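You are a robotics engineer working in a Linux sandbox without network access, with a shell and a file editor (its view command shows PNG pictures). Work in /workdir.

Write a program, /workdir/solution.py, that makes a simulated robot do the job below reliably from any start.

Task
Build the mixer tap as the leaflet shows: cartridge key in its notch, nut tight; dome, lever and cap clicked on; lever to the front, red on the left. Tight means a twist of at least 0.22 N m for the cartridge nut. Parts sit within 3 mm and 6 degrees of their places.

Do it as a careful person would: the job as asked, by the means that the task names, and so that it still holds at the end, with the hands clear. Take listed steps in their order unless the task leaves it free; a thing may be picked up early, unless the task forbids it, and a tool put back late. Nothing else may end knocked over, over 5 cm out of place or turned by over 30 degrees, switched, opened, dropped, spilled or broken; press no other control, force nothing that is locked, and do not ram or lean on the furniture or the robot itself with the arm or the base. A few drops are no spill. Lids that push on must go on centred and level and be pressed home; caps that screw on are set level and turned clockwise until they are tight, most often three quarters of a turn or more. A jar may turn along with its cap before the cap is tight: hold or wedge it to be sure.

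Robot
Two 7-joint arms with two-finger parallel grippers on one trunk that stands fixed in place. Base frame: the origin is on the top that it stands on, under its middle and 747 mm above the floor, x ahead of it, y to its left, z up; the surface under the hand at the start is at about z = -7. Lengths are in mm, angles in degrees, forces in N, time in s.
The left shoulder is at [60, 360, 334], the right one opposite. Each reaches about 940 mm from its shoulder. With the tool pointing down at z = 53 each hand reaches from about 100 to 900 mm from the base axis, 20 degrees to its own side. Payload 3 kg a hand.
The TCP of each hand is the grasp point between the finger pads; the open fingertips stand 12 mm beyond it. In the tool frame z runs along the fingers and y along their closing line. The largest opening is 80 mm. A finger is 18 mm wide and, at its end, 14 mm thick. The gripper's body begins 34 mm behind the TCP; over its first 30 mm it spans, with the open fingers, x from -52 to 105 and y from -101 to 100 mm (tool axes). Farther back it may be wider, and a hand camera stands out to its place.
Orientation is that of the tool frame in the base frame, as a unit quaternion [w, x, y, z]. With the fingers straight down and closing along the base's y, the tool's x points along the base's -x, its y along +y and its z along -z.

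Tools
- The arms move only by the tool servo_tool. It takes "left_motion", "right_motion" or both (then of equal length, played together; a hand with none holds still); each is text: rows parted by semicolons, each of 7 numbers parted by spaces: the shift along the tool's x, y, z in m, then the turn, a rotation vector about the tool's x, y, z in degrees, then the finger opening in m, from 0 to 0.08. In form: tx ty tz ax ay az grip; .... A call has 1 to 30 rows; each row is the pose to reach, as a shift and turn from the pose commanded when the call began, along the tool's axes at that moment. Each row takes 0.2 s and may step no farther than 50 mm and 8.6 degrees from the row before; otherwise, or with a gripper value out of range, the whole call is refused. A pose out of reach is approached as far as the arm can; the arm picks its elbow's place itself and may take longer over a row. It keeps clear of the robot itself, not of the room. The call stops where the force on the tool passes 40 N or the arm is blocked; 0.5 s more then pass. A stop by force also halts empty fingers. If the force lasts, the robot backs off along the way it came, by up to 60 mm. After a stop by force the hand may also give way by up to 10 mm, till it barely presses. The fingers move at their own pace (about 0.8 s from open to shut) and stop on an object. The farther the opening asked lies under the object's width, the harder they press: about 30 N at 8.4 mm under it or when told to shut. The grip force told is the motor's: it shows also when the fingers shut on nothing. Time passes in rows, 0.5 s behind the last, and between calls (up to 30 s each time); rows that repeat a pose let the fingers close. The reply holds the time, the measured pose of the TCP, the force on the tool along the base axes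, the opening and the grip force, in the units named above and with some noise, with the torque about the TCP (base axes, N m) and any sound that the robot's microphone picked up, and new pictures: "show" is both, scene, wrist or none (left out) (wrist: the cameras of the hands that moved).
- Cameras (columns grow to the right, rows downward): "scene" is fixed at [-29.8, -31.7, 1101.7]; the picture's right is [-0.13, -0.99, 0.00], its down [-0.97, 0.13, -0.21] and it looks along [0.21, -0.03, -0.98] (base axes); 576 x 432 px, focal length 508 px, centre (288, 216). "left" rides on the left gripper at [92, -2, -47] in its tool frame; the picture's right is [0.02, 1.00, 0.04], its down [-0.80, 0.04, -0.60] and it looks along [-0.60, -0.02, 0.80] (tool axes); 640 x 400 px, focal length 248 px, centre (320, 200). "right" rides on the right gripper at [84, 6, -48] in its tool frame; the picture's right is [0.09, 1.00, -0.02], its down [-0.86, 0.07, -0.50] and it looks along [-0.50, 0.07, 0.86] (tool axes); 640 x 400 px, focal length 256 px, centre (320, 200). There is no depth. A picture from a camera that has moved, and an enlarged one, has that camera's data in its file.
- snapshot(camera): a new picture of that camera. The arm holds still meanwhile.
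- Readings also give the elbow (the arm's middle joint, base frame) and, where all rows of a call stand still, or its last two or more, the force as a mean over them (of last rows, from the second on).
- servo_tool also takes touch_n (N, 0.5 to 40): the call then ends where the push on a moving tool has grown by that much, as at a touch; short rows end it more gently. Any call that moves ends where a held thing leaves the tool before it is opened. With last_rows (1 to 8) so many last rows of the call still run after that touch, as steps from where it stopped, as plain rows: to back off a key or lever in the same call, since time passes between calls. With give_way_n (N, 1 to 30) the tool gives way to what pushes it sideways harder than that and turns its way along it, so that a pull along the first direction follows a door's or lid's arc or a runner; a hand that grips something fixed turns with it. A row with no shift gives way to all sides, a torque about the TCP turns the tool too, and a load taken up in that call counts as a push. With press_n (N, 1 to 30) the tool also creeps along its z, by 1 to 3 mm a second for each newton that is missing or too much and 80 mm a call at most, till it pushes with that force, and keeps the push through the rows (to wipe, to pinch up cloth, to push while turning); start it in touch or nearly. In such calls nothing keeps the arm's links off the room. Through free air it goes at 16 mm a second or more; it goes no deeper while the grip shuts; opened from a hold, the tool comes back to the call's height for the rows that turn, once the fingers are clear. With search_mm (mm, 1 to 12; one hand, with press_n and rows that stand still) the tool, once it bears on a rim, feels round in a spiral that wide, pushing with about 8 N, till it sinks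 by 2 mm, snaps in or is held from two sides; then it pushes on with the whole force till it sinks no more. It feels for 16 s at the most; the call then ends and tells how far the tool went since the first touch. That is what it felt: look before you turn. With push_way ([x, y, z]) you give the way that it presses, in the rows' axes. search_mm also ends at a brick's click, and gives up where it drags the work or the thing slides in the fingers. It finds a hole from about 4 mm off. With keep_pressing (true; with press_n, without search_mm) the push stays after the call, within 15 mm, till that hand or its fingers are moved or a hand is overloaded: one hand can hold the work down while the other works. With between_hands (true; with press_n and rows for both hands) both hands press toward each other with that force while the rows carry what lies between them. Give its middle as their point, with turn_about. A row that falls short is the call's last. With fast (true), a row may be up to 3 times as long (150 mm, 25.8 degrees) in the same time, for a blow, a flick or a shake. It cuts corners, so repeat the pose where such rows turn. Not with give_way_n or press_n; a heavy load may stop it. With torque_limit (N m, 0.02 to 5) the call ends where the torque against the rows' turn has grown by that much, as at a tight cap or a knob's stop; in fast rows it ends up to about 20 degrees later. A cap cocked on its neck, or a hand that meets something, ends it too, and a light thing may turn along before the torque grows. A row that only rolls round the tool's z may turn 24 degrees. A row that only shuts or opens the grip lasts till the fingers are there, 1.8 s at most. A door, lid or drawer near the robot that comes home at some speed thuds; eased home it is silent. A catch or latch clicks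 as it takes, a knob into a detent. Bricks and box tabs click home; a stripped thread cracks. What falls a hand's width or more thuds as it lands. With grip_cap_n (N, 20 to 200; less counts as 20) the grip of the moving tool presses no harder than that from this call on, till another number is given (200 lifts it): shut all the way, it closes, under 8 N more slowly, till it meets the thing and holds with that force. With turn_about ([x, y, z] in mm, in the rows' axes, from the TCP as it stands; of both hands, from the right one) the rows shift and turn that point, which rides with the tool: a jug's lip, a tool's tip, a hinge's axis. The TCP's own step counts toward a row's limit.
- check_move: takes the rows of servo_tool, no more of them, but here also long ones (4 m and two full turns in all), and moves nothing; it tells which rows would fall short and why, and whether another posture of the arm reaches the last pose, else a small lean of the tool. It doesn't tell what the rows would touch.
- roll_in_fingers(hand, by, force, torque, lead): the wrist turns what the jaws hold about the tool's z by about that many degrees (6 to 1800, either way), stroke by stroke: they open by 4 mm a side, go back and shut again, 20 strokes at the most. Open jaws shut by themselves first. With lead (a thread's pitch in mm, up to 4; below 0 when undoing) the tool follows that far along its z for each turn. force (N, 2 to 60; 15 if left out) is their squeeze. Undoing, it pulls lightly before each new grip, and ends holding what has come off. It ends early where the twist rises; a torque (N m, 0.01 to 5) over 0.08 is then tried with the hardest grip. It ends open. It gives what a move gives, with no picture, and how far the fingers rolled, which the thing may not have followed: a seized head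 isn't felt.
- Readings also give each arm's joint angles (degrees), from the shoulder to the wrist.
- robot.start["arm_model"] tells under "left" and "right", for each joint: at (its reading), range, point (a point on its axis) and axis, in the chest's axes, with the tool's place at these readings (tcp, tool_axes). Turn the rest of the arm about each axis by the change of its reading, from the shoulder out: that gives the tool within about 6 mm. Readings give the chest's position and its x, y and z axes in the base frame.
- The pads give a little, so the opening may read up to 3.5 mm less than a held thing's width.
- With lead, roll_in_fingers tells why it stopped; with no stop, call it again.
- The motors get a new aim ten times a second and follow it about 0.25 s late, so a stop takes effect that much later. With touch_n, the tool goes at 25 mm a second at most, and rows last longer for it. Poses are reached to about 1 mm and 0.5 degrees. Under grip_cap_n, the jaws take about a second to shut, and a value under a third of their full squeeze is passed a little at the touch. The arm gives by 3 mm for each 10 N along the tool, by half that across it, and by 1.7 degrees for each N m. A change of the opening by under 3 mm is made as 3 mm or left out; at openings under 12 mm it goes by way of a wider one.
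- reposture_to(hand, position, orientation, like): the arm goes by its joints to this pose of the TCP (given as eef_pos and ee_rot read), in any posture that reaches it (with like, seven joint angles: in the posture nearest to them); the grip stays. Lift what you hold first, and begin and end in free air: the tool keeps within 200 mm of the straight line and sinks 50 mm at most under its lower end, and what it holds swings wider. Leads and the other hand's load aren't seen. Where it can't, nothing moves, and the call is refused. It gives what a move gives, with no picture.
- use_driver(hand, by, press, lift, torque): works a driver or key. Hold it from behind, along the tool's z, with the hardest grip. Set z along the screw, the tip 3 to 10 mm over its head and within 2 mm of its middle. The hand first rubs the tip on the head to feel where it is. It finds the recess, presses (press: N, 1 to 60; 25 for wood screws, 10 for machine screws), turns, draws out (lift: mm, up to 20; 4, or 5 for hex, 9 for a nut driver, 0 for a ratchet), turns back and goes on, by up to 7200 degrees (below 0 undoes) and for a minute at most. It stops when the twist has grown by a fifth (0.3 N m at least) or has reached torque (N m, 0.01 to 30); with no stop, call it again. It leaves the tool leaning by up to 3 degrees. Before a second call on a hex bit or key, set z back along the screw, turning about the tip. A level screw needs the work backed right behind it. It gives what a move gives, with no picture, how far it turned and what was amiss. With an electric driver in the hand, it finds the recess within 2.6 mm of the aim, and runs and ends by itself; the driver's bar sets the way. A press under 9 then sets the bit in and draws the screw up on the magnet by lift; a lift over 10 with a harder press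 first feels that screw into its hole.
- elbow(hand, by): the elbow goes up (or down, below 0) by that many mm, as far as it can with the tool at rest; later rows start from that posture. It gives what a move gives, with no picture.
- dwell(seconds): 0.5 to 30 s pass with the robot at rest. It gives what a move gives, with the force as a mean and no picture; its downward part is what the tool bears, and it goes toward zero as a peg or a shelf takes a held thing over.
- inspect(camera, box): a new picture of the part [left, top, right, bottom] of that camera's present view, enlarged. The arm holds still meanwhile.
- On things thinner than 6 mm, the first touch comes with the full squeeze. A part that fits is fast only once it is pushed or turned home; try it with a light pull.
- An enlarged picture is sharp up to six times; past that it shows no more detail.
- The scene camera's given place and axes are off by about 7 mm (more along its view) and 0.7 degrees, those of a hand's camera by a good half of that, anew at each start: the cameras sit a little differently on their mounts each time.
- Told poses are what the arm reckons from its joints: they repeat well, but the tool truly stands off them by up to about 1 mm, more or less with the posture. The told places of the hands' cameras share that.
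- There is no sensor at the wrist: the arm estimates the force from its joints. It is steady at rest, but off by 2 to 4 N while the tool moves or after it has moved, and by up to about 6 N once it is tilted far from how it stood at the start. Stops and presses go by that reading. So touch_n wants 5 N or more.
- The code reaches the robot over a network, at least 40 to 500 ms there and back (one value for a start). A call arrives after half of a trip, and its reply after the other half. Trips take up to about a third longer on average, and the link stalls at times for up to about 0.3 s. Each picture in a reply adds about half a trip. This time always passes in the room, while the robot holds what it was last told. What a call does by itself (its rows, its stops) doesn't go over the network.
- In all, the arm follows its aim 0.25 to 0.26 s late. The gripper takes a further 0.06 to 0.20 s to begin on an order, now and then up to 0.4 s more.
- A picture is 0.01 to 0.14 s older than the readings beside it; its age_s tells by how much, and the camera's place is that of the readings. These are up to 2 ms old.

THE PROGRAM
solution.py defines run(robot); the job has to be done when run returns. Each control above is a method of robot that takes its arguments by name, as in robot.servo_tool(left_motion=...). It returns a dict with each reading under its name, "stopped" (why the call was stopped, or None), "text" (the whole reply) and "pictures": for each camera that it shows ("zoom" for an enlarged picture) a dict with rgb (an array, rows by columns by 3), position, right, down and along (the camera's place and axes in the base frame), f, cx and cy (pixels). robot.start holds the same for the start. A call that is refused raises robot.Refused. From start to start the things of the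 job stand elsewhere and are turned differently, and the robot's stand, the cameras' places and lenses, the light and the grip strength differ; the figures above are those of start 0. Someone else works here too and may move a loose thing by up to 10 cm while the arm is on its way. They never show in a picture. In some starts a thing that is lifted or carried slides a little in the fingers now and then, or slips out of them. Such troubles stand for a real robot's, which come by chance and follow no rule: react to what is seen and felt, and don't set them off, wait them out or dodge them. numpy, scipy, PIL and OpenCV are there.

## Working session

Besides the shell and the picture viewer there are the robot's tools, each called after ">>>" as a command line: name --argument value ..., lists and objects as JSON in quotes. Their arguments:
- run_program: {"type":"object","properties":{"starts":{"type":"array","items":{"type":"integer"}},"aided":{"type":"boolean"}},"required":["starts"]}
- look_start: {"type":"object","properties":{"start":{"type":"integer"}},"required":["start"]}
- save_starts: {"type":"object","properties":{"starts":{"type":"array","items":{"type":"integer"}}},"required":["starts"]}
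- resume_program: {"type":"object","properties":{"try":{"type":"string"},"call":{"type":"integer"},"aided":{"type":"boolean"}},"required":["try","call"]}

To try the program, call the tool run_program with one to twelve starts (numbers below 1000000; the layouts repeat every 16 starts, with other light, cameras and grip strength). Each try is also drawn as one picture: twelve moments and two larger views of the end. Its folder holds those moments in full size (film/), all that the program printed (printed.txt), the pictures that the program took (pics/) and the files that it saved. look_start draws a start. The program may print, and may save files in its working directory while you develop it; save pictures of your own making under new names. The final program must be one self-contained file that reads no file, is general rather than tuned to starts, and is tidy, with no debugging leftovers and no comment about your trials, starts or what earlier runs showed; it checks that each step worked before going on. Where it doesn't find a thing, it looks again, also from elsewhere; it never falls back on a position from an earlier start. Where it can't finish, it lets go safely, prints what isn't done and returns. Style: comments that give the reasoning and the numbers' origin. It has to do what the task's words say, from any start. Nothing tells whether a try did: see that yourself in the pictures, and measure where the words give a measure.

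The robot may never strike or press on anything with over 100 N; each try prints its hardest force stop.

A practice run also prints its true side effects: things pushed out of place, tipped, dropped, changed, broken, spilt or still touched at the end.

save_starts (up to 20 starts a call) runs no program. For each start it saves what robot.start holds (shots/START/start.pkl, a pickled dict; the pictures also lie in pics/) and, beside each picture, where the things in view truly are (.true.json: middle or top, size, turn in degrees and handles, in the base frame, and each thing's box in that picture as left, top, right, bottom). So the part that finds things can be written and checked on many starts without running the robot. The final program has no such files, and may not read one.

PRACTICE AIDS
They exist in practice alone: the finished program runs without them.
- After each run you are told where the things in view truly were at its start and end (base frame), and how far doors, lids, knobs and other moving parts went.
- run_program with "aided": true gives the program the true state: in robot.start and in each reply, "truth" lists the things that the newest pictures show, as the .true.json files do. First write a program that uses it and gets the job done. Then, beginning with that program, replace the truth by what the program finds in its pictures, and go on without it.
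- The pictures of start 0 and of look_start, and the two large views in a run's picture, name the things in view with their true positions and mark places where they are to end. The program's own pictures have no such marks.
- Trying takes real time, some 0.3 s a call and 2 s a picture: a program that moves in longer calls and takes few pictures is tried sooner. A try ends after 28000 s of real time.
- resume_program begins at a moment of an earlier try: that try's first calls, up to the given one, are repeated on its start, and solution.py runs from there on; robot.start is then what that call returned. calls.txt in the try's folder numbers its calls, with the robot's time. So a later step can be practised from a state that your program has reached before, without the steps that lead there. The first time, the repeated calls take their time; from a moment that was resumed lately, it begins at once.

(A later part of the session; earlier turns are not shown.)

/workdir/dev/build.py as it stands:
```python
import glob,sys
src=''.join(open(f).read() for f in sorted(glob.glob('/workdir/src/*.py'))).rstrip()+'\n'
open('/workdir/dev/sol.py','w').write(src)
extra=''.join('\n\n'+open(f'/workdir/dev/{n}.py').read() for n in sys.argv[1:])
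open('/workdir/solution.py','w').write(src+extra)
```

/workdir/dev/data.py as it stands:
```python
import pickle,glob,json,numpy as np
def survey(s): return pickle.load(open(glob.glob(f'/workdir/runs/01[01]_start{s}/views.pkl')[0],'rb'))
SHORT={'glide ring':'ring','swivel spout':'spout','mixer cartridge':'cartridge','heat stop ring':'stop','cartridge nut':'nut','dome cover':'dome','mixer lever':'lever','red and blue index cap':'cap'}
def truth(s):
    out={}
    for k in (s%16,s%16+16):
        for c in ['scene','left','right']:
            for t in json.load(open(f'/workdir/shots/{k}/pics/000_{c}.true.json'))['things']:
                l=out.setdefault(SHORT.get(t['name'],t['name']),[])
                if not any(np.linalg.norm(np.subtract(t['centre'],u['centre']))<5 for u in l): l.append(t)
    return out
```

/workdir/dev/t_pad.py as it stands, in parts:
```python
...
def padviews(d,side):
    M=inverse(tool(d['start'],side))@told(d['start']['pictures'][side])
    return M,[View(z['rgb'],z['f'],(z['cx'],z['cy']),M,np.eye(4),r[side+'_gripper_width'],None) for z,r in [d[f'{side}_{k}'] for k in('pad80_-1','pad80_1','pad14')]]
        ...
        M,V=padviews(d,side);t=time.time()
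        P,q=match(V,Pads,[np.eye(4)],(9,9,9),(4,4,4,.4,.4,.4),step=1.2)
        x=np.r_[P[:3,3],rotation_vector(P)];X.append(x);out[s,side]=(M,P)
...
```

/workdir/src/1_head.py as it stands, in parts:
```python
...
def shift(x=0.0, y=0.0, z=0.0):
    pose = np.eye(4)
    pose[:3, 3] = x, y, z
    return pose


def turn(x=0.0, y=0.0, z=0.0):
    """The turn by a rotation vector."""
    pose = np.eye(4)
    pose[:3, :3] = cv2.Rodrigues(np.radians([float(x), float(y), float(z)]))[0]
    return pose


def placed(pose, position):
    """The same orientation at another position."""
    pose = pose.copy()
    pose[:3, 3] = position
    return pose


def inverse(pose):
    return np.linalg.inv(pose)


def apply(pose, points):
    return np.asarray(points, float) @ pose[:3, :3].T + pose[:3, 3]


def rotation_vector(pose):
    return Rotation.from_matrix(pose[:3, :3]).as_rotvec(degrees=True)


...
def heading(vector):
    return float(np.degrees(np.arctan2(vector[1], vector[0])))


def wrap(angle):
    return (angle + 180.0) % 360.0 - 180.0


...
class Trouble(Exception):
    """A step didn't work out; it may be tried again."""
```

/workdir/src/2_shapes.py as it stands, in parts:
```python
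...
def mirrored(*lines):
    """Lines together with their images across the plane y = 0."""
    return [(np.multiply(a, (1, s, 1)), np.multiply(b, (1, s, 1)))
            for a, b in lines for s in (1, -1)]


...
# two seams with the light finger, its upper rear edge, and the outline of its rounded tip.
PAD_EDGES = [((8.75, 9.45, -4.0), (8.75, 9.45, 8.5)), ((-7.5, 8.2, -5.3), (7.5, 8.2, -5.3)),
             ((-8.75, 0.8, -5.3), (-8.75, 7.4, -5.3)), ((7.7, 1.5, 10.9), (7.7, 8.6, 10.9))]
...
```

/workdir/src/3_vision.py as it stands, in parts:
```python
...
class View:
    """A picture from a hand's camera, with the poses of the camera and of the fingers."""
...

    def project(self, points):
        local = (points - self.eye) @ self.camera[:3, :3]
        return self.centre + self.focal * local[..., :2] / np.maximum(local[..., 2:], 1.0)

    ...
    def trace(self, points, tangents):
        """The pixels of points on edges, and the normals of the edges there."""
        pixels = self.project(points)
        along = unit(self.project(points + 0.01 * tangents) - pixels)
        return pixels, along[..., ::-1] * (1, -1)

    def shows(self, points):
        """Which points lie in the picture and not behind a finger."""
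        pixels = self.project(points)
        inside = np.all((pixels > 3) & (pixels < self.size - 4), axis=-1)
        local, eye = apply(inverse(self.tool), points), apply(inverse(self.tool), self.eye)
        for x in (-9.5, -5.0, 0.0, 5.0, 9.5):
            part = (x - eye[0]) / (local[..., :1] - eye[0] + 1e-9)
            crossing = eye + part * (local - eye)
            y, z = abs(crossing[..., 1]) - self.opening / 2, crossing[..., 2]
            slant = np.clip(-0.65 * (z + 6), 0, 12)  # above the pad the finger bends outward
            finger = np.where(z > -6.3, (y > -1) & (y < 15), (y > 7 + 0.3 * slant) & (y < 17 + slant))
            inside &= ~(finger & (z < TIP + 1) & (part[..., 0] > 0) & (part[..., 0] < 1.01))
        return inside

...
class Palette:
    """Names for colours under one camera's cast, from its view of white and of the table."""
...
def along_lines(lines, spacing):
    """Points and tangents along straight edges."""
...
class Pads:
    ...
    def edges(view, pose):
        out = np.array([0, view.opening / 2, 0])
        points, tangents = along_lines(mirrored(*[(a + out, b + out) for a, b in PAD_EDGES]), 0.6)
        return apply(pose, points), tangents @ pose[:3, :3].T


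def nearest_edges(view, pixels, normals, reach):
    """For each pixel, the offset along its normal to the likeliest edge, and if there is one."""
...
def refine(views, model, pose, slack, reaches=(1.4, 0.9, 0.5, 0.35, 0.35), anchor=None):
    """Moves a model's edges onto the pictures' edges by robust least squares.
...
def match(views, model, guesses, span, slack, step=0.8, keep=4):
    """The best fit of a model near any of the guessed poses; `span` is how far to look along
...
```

```bash
cd /workdir && python - <<'E'
import re
s=open('src/3_vision.py').read()
s=s.replace("""        return apply(pose, points), tangents @ pose[:3, :3].T


def nearest""","""        points = apply(pose, points)
        seen = view.covers(points)
        return points[seen], tangents[seen] @ pose[:3, :3].T


def nearest""")
s=s.replace('''    def shows(self, points):
        """Which points lie in the picture and not behind a finger."""
        pixels = self.project(points)
        inside = np.all((pixels > 3) & (pixels < self.size - 4), axis=-1)
''','''    def covers(self, points):
        pixels = self.project(points)
        return np.all((pixels > 3) & (pixels < self.size - 4), axis=-1)

    def shows(self, points):
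        """Which points lie in the picture and not behind a finger."""
        inside = self.covers(points)
''')
open('src/3_vision.py','w').write(s)
s=open('dev/t_pad.py').read()
s=s.replace("(9,9,9),(4,4,4,.4,.4,.4),step=1.2","(12,9,14),(5,5,5,.4,.4,.4),step=1.2")
open('dev/t_pad.py','w').write(s)
E
python dev/build.py && python dev/t_pad.py
```

```text
16 l [ 92.   7. -50.] [ 2.99 -1.93 -4.14 -0.1   0.14 -0.1 ] 1.0 0.2
16 r [ 89.   3. -47.] [ 3.6  -5.53 -5.17  0.36  0.12 -0.14] 0.98 0.1
17 l [ 85.   2. -46.] [ 1.54  4.17 -1.26 -0.09  0.2  -0.29] 0.96 0.2
17 r [ 87.   3. -50.] [-3.71  5.47  6.01 -0.18  0.16 -0.03] 1.0 0.1
18 l [ 84.   0. -48.] [ 5.89 -0.44 -9.64 -0.24  0.03  0.03] 0.99 0.1
18 r [ 87.   5. -47.] [ 2.54  1.15 -3.24  0.44  0.12 -0.1 ] 0.99 0.1
19 l [ 89.   2. -52.] [ 1.46  0.88 -6.39 -0.12  0.02  0.03] 0.98 0.1
19 r [ 91.   1. -50.] [-2.22  2.18 -4.6   0.44  0.05 -0.38] 0.99 0.1
20 l [ 87.  -4. -47.] [ 3.890e+00 -2.090e+00 -1.015e+01 -1.700e-01  1.000e-02 -1.500e-01] 0.96 0.1
20 r [ 83.   2. -47.] [ 0.22  2.09  0.95 -0.25  0.14 -0.03] 1.0 0.1
21 l [ 91.  -2. -50.] [ 5.05  2.11 -2.9  -0.12  0.2  -0.12] 0.99 0.1
21 r [ 92.   2. -47.] [-4.59 -1.47 -0.23 -0.01  0.06  0.08] 1.0 0.1
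22 l [ 94.  -3. -52.] [-1.55 -2.64 -1.21 -0.03  0.03  0.52] 1.0 0.1
22 r [ 85.   0. -49.] [-1.38  1.45 -3.1   0.25  0.   -0.02] 0.99 0.1
23 l [ 87.   0. -50.] [ 0.79  1.51 -2.85 -0.28  0.19  0.05] 1.0 0.1
23 r [ 89.  -3. -50.] [-5.7   0.1   7.38 -0.1   0.05 -0.16] 0.99 0.1
24 l [ 89.   7. -48.] [ 1.39  4.36 -1.21  0.22  0.25 -0.4 ] 1.0 0.1
24 r [ 92.   6. -50.] [-3.38 -2.29  2.31 -0.01  0.26 -0.28] 1.0 0.1
25 l [ 86.   3. -49.] [ 2.    1.65 -7.32 -0.01  0.   -0.01] 1.0 0.1
25 r [ 89.  -6. -51.] [-5.56  0.53  1.94  0.4   0.24 -0.23] 1.0 0.1
26 l [ 93.   2. -53.] [ 5.12  1.76 -1.08 -0.45  0.25  0.44] 1.0 0.1
26 r [ 89.  -6. -49.] [ 0.54 -0.2  -2.37  0.22  0.19 -0.35] 1.0 0.1
27 l [ 86.   3. -46.] [ 5.17 -1.07 -4.49  0.09  0.05 -0.01] 0.99 0.1
27 r [ 89.  -2. -47.] [-2.3   0.54  6.18  0.15  0.19 -0.17] 0.99 0.1
28 l [ 91.   3. -51.] [-0.48 -1.76  1.83 -0.16  0.25  0.26] 0.99 0.1
28 r [ 89.  -6. -48.] [-2.18  1.51 -0.21  0.18  0.19  0.06] 0.99 0.1
29 l [ 90.  -2. -49.] [ 2.6  -3.43  1.39 -0.35  0.14  0.42] 0.99 0.2
29 r [ 91.   3. -51.] [ 6.51  0.75 -6.14  0.14  0.18  0.1 ] 1.0 0.2
30 l [ 85.  -0. -50.] [ 1.9   0.63 -7.12  0.11  0.03  0.1 ] 1.0 0.2
30 r [ 93.  -3. -51.] [-1.91  1.39 -3.47  0.29  0.03 -0.51] 1.0 0.2
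31 l [ 90.   0. -47.] [ 3.21  1.89 -3.59 -0.17 -0.03 -0.28] 0.99 0.1
31 r [ 88.   1. -48.] [-1.77  3.26  8.    0.29  0.21 -0.1 ] 0.98 0.1
[ 0.62  0.52 -1.75  0.02  0.12 -0.06] [3.33 2.32 4.5  0.24 0.09 0.24]
[[  nan -0.45   nan  1.35   nan -1.18   nan -0.18]
 [ 0.34   nan -1.19   nan  1.26   nan  0.25   nan]
 [ 0.38 -0.38  1.05 -1.08  1.2  -1.12  0.14 -0.16]] [[ nan 0.27  nan 0.51  nan 0.38  nan 0.53]
 [0.2   nan 0.38  nan 0.78  nan 0.47  nan]
 [0.54 0.43 0.46 0.69 0.44 0.43 0.65 0.77]]/workdir/dev/t_pad.py:27: RuntimeWarning: Mean of empty slice
  X=np.array(X);print(X.mean(0).round(2),X.std(0).round(2));print(np.nanmean(res,0).reshape(3,8).round(2),np.nanstd(res,0).reshape(3,8).round(2))
numpy/lib/_nanfunctions_impl.py:2015: RuntimeWarning: Degrees of freedom <= 0 for slice.
  var = nanvar(a, axis=axis, dtype=dtype, out=out, ddof=ddof,
```

```bash
cd /workdir && cat > dev/t_pad2.py <<'E'
import sys,warnings; sys.path.insert(0,'dev'); warnings.simplefilter('ignore')
from t_pad import *
np.set_printoptions(suppress=True)
cal=pickle.load(open('dev/cal.pkl','rb'))
D={(s,side):padviews(survey(s),side) for s in range(16,32) for side in('left','right')}
def trial(ya,yb,zb,zt):
    sol.PAD_EDGES[:]=[((8.75, ya, -4.0), (8.75, ya, 8.5)), ((-7.5, yb, zb), (7.5, yb, zb)),((-8.75, 0.8, zb), (-8.75, 7.4, zb)), ((7.7, 1.5, zt), (7.7, 8.6, zt))]
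    X=[];res=[]
    for k,(M,V) in D.items():
        P,q=refine(V,Pads,cal[k][1],(5,5,5,.3,.3,.3),anchor=np.eye(4));X.append(np.r_[P[:3,3],rotation_vector(P)])
        rr=[]
        for v in V:
            for (a,b) in mirrored(*[(a+np.array([0,v.opening/2,0]),b+np.array([0,v.opening/2,0])) for a,b in PAD_EDGES]):
                p,tg=along_lines([(a,b)],.6);o,w=nearest_edges(v,*v.trace(apply(P,p),tg),4)
                rr.append(np.median(o[w>.5]) if (w>.5).sum()>5 else np.nan)
        res.append(rr)
    X=np.array(X);print((ya,yb,zb,zt),X.mean(0).round(2),X.std(0).round(2));r=np.nanmean(res,0);print(r[~np.isnan(r)].round(2))
trial(9.45,8.2,-5.3,10.9);trial(9.49,8.3,-5.15,10.9);trial(9.41,8.1,-5.45,10.9)
E
python dev/t_pad2.py
```

```text
(9.45, 8.2, -5.3, 10.9) [ 0.62  0.52 -1.75  0.02  0.08 -0.05] [3.33 2.33 4.5  0.23 0.05 0.21]
[-0.49  1.34 -1.26 -0.13  0.33 -1.19  1.29  0.26  0.39 -0.37  1.06 -1.07
  1.27 -1.16  0.12 -0.15]
(9.49, 8.3, -5.15, 10.9) [ 0.57  0.52 -1.77  0.02  0.02 -0.05] [3.34 2.33 4.49 0.23 0.03 0.2 ]
[-0.53  1.56 -0.38 -0.66  0.43 -1.55  0.41  0.84  0.76 -0.7   1.73 -1.67
  0.34 -0.22  0.68 -0.68]
(9.41, 8.1, -5.45, 10.9) [ 0.66  0.52 -1.74  0.02  0.08 -0.05] [3.33 2.32 4.5  0.23 0.06 0.22]
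[-0.34  0.68 -2.57  0.29  0.21 -0.65  2.38 -0.17  0.02  0.01  0.45 -0.47
  2.49 -2.39 -0.29  0.28]
```

```bash
cd /workdir && sed -i 's/^trial(9.45.*/trial(9.42,8.04,-5.13,10.9);trial(9.42,8.04,-5.13,11.0)/' dev/t_pad2.py && python dev/t_pad2.py
```

```text
(9.42, 8.04, -5.13, 10.9) [ 0.86  0.52 -2.02  0.03  0.07 -0.03] [3.31 2.32 4.48 0.23 0.05 0.18]
[-1.83  1.35 -1.12 -0.97  1.49 -1.53  1.14  1.26  0.63 -0.61 -0.46  0.45
  1.32 -1.2   1.07 -1.06]
(9.42, 8.04, -5.13, 11.0) [ 0.8   0.52 -2.04  0.03  0.08 -0.03] [3.31 2.32 4.48 0.23 0.06 0.19]
[-1.41  1.41 -1.64 -0.68  1.13 -1.41  1.55  0.89  0.49 -0.45 -0.37  0.37
  1.78 -1.7   0.72 -0.75]
```

```bash
cd /workdir && cat > dev/t_pad2.py <<'E'
import sys,warnings; sys.path.insert(0,'dev'); warnings.simplefilter('ignore')
from t_pad import *
np.set_printoptions(suppress=True,linewidth=200)
cal=pickle.load(open('dev/cal.pkl','rb'))
D={(s,side):padviews(survey(s),side) for s in range(16,32) for side in('left','right')}
def trial(p):
    ya,yb,zb,zc,zt=p
    sol.PAD_EDGES[:]=[((8.75, ya, -4.0), (8.75, ya, 8.5)), ((-7.5, yb, zb), (7.5, yb, zb)),((-8.75, 0.8, zc), (-8.75, 7.4, zc)), ((7.7, 1.5, zt), (7.7, 8.6, zt))]
    X=[];res=[]
    for k,(M,V) in D.items():
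        P,q=refine(V,Pads,cal[k][1],(5,5,5,.6,.6,.6),anchor=np.eye(4));X.append(np.r_[P[:3,3],rotation_vector(P)])
        rr=[]
        for v in V:
            for (a,b) in mirrored(*[(a+np.array([0,v.opening/2,0]),b+np.array([0,v.opening/2,0])) for a,b in PAD_EDGES]):
                p_,tg=along_lines([(a,b)],.6);o,w=nearest_edges(v,*v.trace(apply(P,p_),tg),4)
                rr.append(np.median(o[w>.5]) if (w>.5).sum()>5 else np.nan)
        res.append(rr)
    X=np.array(X);r=np.nanmean(res,0);return r[~np.isnan(r)],X
p0=np.array([9.45,8.2,-5.3,-5.3,10.9]);p=p0.copy()
for it in range(3):
    r,X=trial(p);print(p.round(3),X.mean(0).round(2),X.std(0).round(2),r.round(2))
    J=np.stack([(trial(p+.06*e)[0]-r)/.06 for e in np.eye(5)],1)
    p=p+np.linalg.solve(J.T@J+4*np.eye(5),-J.T@r-4*(p-p0))
r,X=trial(p);print(p.round(3),X.mean(0).round(2),X.std(0).round(2),r.round(2))
E
python dev/t_pad2.py
```

```text
[ 9.45  8.2  -5.3  -5.3  10.9 ] [ 0.61  0.52 -1.75  0.02  0.22 -0.06] [3.33 2.32 4.5  0.24 0.16 0.26] [-0.43  1.34 -1.1  -0.22  0.34 -1.18  1.11  0.26  0.36 -0.4   1.06 -1.09  1.06 -1.    0.16 -0.2 ]
[ 9.413  8.035 -5.431 -5.042 11.013] [ 0.63  0.52 -1.86  0.02 -0.05 -0.06] [3.33 2.32 4.48 0.24 0.11 0.27] [-0.08  0.1   0.1  -0.11  0.02 -0.02 -0.18  0.17 -0.04  0.06  0.11 -0.14 -0.15  0.23  0.03 -0.1 ]
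[ 9.416  8.032 -5.495 -5.121 10.969] [ 0.62  0.52 -1.8   0.02 -0.01 -0.06] [3.33 2.32 4.48 0.24 0.11 0.27] [-0.04  0.08 -0.07 -0.02 -0.01 -0.03  0.    0.04 -0.02  0.05  0.07 -0.12  0.03  0.07 -0.06  0.02]
[ 9.416  8.031 -5.51  -5.139 10.951] [ 0.62  0.52 -1.79  0.02 -0.01 -0.06] [3.33 2.32 4.48 0.24 0.11 0.27] [-0.05  0.09 -0.09 -0.03  0.01 -0.04  0.02  0.05 -0.02  0.05  0.06 -0.11  0.04  0.05 -0.05  0.01]
```

```bash
cd /workdir && python - <<'E'
s=open('dev/t_pad2.py').read()
s=s[:s.index('p0=np')].replace("(5,5,5,.6,.6,.6)","(20,20,20,sl,sl,sl)")+"""
XX=[]
for sl in (.6,1.5,4):
    r,X=trial([9.42,8.03,-5.5,-5.13,10.96]);print(sl,X.mean(0).round(2),X.std(0).round(2),r.round(2));XX.append(X)
print(XX[2][:,4].round(2))
"""
exec(s)
E
```

```text
0.6 [ 0.62  0.52 -1.79  0.02 -0.   -0.06] [3.33 2.32 4.48 0.24 0.11 0.27] [-0.07  0.12 -0.1  -0.05  0.03 -0.06  0.03  0.08  0.03  0.    0.05 -0.09  0.05  0.03 -0.03 -0.02]
1.5 [ 0.62  0.52 -1.79  0.02 -0.   -0.07] [3.33 2.32 4.48 0.24 0.19 0.28] [-0.07  0.12 -0.1  -0.07  0.03 -0.04  0.04  0.07  0.02  0.    0.05 -0.09  0.05  0.02 -0.04 -0.02]
4 [ 0.62  0.52 -1.79  0.02  0.   -0.07] [3.33 2.32 4.48 0.24 0.23 0.28] [-0.07  0.11 -0.09 -0.07  0.04 -0.04  0.05  0.07  0.02 -0.    0.05 -0.09  0.04  0.02 -0.04 -0.02]
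[-0.11 -0.15  0.02  0.09 -0.18 -0.05 -0.29  0.37 -0.22 -0.17 -0.    0.59 -0.03  0.03 -0.12 -0.36  0.22  0.3  -0.2   0.38  0.29 -0.07 -0.11  0.07  0.26  0.11 -0.14 -0.11  0.05 -0.53 -0.16  0.22]
```

```bash
cd /workdir && df -h . | tail -1; du -sh runs; ls runs/010_start16/pics | head -40; head -40 runs/010_start16/calls.txt | cut -c1-150; python - <<'E'
import pickle
d=pickle.load(open('shots/14/start.pkl','rb'));print({k:(v if k not in('pictures','text','truth','arm_model') else '..') for k,v in d.items()});print(d['arm_model']['right'])
E
```

```text
/dev/vda        252G  2.0G   80G   3% /
537M	runs
000_left.json
000_left.png
000_right.json
000_right.png
000_scene.json
000_scene.png
012_zoom.json
012_zoom.png
013_zoom.json
013_zoom.png
014_zoom.json
014_zoom.png
015_zoom.json
015_zoom.png
016_zoom.json
016_zoom.png
017_zoom.json
017_zoom.png
019_zoom.json
019_zoom.png
026_zoom.json
026_zoom.png
027_zoom.json
027_zoom.png
028_zoom.json
028_zoom.png
029_zoom.json
029_zoom.png
030_zoom.json
030_zoom.png
031_zoom.json
031_zoom.png
034_zoom.json
034_zoom.png
1 1.2 s servo_tool
2 3.3 s servo_tool
3 7.1 s servo_tool
4 8.4 s servo_tool
5 9.5 s servo_tool
6 12.8 s servo_tool
7 16.6 s servo_tool
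8 19.4 s servo_tool
9 19.6 s inspect
10 19.9 s inspect
11 20.1 s inspect
12 20.3 s inspect
13 20.6 s inspect
14 20.9 s inspect
15 23.2 s servo_tool
16 23.4 s inspect
17 25.1 s servo_tool
18 29.0 s servo_tool
19 32.9 s servo_tool
20 35.5 s servo_tool
21 35.7 s inspect
22 36.0 s inspect
23 36.2 s inspect
24 36.5 s inspect
25 36.7 s inspect
26 37.0 s inspect
27 39.3 s servo_tool
28 39.5 s inspect
29 41.0 s servo_tool
30 44.9 s servo_tool
{'stopped': None, 'text': '..', 'time': 0.0, 'left_eef_pos': [449.4, 287.7, 337.1], 'left_ee_rot': [0.0, 0.0, 1.0, 0.0], 'left_wrist_force': [0.0, 0.0, 0.0], 'left_wrist_torque': [0.0, 0.0, 0.0], 'left_gripper_width': 80.0, 'left_grip_force': 0.1, 'left_joint angles': [5.0, -27.0, 5.1, 145.2, 2.6, 61.8, 8.3], 'left_elbow': [-11.0, 358.9, 653.2], 'right_eef_pos': [581.3, -185.4, 334.6], 'right_ee_rot': [0.0, 0.0, 1.0, 0.0], 'right_wrist_force': [0.0, 0.0, 0.0], 'right_wrist_torque': [0.0, 0.0, 0.0], 'right_gripper_width': 80.0, 'right_grip_force': 0.1, 'right_joint angles': [13.8, 0.3, 4.7, 117.8, 0.0, 61.9, 18.5], 'right_elbow': [139.9, -333.1, 649.9], 'chest position': [-0.1, 0.0, 334.0], 'chest axes': [[1.0, 0.0, 0.0], [0.0, 1.0, 0.0], [0.0, 0.0, 1.0]], 'pictures': '..', 'arm_model': '..'}
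{'at': [13.83, 0.3, 4.7, 117.77, -0.03, 61.92, 18.55], 'range': [[-164.0, 164.0], [-99.0, 99.0], [-164.0, 164.0], [6.0, 174.0], [-164.0, 164.0], [-33.0, 179.0], [-209.0, 119.0]], 'point': [[60.0, -360.0, 0.0], [60.0, -360.0, 0.0], [61.6, -359.6, 316.0], [139.8, -333.4, 315.6], [497.9, -213.3, 207.7], [497.9, -213.3, 207.7], [581.3, -185.4, 100.7]], 'axis': [[0.0, 0.0, 1.0], [-0.2391, 0.971, 0.0], [0.0051, 0.0013, 1.0], [-0.3178, 0.9482, 0.0004], [0.8366, 0.2806, -0.4706], [-0.318, 0.9481, 0.0], [0.0001, 0.0, -1.0]], 'slides': [False, False, False, False, False, False, False], 'tcp': [581.3, -185.4, 0.7], 'tool_axes': [[-1.0, 0.0001, -0.0001], [0.0001, 1.0, 0.0], [0.0001, 0.0, -1.0]]}
```

```bash
cd /workdir && python - <<'E'
s=open('src/2_shapes.py').read()
i=s.index('PAD_EDGES = ');j=s.index('TIP = ')
s=s[:i]+'''PAD_EDGES = [((8.75, 9.42, -4.0), (8.75, 9.42, 8.5)), ((-7.5, 8.03, -5.5), (7.5, 8.03, -5.5)),
             ((-8.75, 0.8, -5.13), (-8.75, 7.4, -5.13)), ((7.7, 1.5, 10.96), (7.7, 8.6, 10.96))]
'''+s[j:]
open('src/2_shapes.py','w').write(s)
E
cat > src/4_arm.py <<'E'
# --------------------------------------------------------------------------------------------
# The arms
# --------------------------------------------------------------------------------------------

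DOWN = turn(y=180)  # fingers down, with the camera on the robot's side of them
WIDE = 80.0         # the largest opening


def hand_yaw(pose):
    """How far the closing line of the fingers is turned from that of DOWN."""
    return heading(pose[:3, 1]) - 90.0


def blend(a, b, part):
    return placed(a @ turn(*part * rotation_vector(inverse(a) @ b)),
                  a[:3, 3] + part * (b[:3, 3] - a[:3, 3]))


def rows_text(start, poses, opening):
    steps = (inverse(start) @ pose for pose in poses)
    return ';'.join(' '.join(f'{value:.5f}' for value in
                             (*step[:3, 3] / 1000, *rotation_vector(step), opening / 1000))
                    for step in steps)


class Arm:
    """One arm with its gripper and its camera."""

    def __init__(self, robot, side):
        self.robot, self.side = robot, side
        self.sign = 1 if side == 'left' else -1
        self.shoulder = np.add(robot.start['chest position'],
                               robot.start['arm_model'][side]['point'][1])
        self.opening = WIDE
        self.palette = Palette()
        self.read(robot.start)
        picture = robot.start['pictures'][side]
        self.focal, self.frame = picture['f'], np.array(picture['rgb'].shape[1::-1])
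        camera = shift(*picture['position'])
        camera[:3, :3] = Rotation.from_matrix(
            np.c_[picture['right'], picture['down'], picture['along']]).as_matrix()
        self.mount = inverse(self.pose) @ camera

    def read(self, reply):
        self.reply = reply
        w, *xyz = reply[self.side + '_ee_rot']
        self.pose = shift(*reply[self.side + '_eef_pos'])
        self.pose[:3, :3] = Rotation.from_quat([*xyz, w]).as_matrix()
        self.width = reply[self.side + '_gripper_width']
        self.force = np.array(reply[self.side + '_wrist_force'])
        self.joints = np.array(reply[self.side + '_joint angles'])

    def servo(self, start, poses, **options):
        options[self.side + '_motion'] = rows_text(start, poses, self.opening)
        self.read(self.robot.servo_tool(**options))

    def go(self, *targets, pace=40.0, **options):
        """Moves through the targets in straight lines, by `pace` mm a row. Returns why it
        stopped early, or None."""
        poses = [self.pose]
        for a, b in zip((self.pose, *targets), targets):
            step = inverse(a) @ b
            count = int(max(np.linalg.norm(step[:3, 3]) / pace,
                            np.linalg.norm(rotation_vector(step)) / 8.3)) + 1
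            poses += [blend(a, b, (k + 1) / count) for k in range(count)]
        for first in range(0, len(poses) - 1, 20):  # 20 rows turn by less than half a turn
            rows = poses[first + 1:first + 21]
            self.servo(poses[first], rows, **options)
            if self.reply['stopped']:
                return self.reply['stopped']
            miss = inverse(rows[-1]) @ self.pose
            if np.linalg.norm(miss[:3, 3]) > 15 or np.linalg.norm(rotation_vector(miss)) > 5:
                return 'out of reach'
        return None

    def move(self, *targets, **options):
        """Like `go`, for moves that should meet nothing."""
        stopped = self.go(*targets, **options)
        if stopped:
            raise Trouble(f'the {self.side} hand was stopped: {stopped}')

    def set_opening(self, opening, **options):
        self.opening = float(np.clip(opening, 0, WIDE))
        self.servo(self.pose, [self.pose] * 3, **options)

    def bearing(self, point):
        return heading(point - self.shoulder)

    def twist(self, pose):
        """The angle of the last joint at a pose, counted from the middle of its range."""
        return wrap(self.sign * (hand_yaw(pose) - self.bearing(apply(pose, (0, 0, -207)))) + 45)

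    def arc(self, a, b):
        """Poses that swing round the shoulder from a to b, and turn the way the wrist can."""
        ends = np.array([(np.linalg.norm((pose[:3, 3] - self.shoulder)[:2]),
                          self.bearing(pose[:3, 3]), pose[2, 3]) for pose in (a, b)])
        rough = self.sign * (self.twist(b) - self.twist(a)) + ends[1, 1] - ends[0, 1]
        swing = rough + wrap(hand_yaw(b) - hand_yaw(a) - rough)
        count = int(max(abs(swing) / 7.5, np.linalg.norm(b[:3, 3] - a[:3, 3]) / 22)) + 1
        poses = []
        for part in np.linspace(0, 1, count + 1):
            radius, bearing, z = ends[0] + part * (ends[1] - ends[0])
            position = apply(turn(z=bearing), (radius, 0, 0)) + (*self.shoulder[:2], z)
            poses.append(placed(turn(z=part * swing) @ blend(a, turn(z=-swing) @ b, part), position))
        return poses

    def view_of(self, picture, rgb=None, factor=1):
        return View(picture['rgb'] if rgb is None else rgb, factor * picture['f'],
                    (factor * picture['cx'], factor * picture['cy']),
                    self.pose @ self.mount, self.pose, self.width, self.palette)

    def enlarge(self, corner, size):
        box = [int(round(value)) for value in (*corner, *(corner + size))]
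        self.read(self.robot.inspect(camera=self.side, box=box))
        return self.reply['pictures']['zoom']

    def look(self, point, radius):
        """An enlarged view of a ball round a point."""
        local = apply(inverse(self.pose @ self.mount), point)
        distance = np.linalg.norm(local)
        part = np.clip(2 * radius * self.focal * distance / local[2] ** 2 / self.frame[1], 0.2, 1)
        size = self.frame * round(part * 40) / 40  # whole pixels, in the frame's own proportions
        middle = self.frame / 2 + self.focal * local[:2] / local[2]
        return self.view_of(self.enlarge(np.clip(middle - size / 2, 0, self.frame - size).round(), size))

    def overview(self):
        """The whole view at twice the resolution, from four enlarged quarters. Each has an
        exposure of its own, which is matched to that of the plain picture."""
        self.read(self.robot.snapshot(camera=self.side))
        plain = self.reply['pictures'][self.side]
        rgb = cv2.resize(plain['rgb'], None, fx=2, fy=2).astype(np.float32)
        width, height = self.frame
        for u, v in itertools.product((0, width), (0, height)):
            quarter = rgb[v:v + height, u:u + width]
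            sharp = self.enlarge(np.array([u, v]) / 2, self.frame / 2)['rgb']
            quarter[:] = sharp * np.median(quarter / np.maximum(sharp, 1), axis=(0, 1))
        return self.view_of(plain, rgb, 2)

    def calibrate(self):
        """The camera's told place is several mm off. The pads show where it truly is against
        the grasp point, which is all that matters for gripping and fitting."""
        views = []
        for opening, sides in ((14.0, [0]), (WIDE, [-1, 1])):
            self.set_opening(opening)
            for side in sides:
                view = self.look(apply(self.pose, (0, 45 * side, 2)), 21)
                views.append(view.seen_from(self.mount))
        pads, share = match(views, Pads, [np.eye(4)], (12, 10, 15), (20, 20, 20, 2, 2, 2), step=1.2)
        if share < 0.7:
            raise Trouble(f'the {self.side} camera does not show the finger pads')
        self.mount = inverse(pads) @ self.mount
        return views, pads, share


E
python - <<'E'
s=open('/workdir/src/3_vision.py').read()
s=s.replace('''    def project(self, points):
        local = (points - self.eye)''','''    def seen_from(self, camera):
        self.camera, self.eye = camera, camera[:3, 3]
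        return self

    def project(self, points):
        local = (points - self.eye)''')
open('/workdir/src/3_vision.py','w').write(s)
E
cat > dev/x_survey.py <<'E'
import pickle
def pack(v): return dict(rgb=np.clip(v.raw,0,255).astype(np.uint8),focal=v.focal,centre=v.centre+.5,camera=v.camera,tool=v.tool,opening=v.opening)
_init=View.__init__
def init(self,rgb,*a): _init(self,rgb,*a); self.raw=rgb
View.__init__=init
def run(robot):
    arms=[Arm(robot,s) for s in('left','right')];out={}
    for a in arms:
        a.move(placed(a.pose,(*a.pose[:2,3],420)),shift(460,a.sign*300,450)@DOWN)
    for a in arms:
        a.move(shift(400,a.sign*230,500)@DOWN@turn(y=33))
        V,P,q=a.calibrate();print(a.side,P[:3,3].round(1),round(q,2),a.joints.round())
        out[a.side+'_pads']=[pack(v) for v in V];out[a.side+'_P']=P
    for a in arms: out[a.side]=pack(a.overview())
    pickle.dump(out,open('views.pkl','wb'))
E
python dev/build.py x_survey
```

```text
(no output)
```

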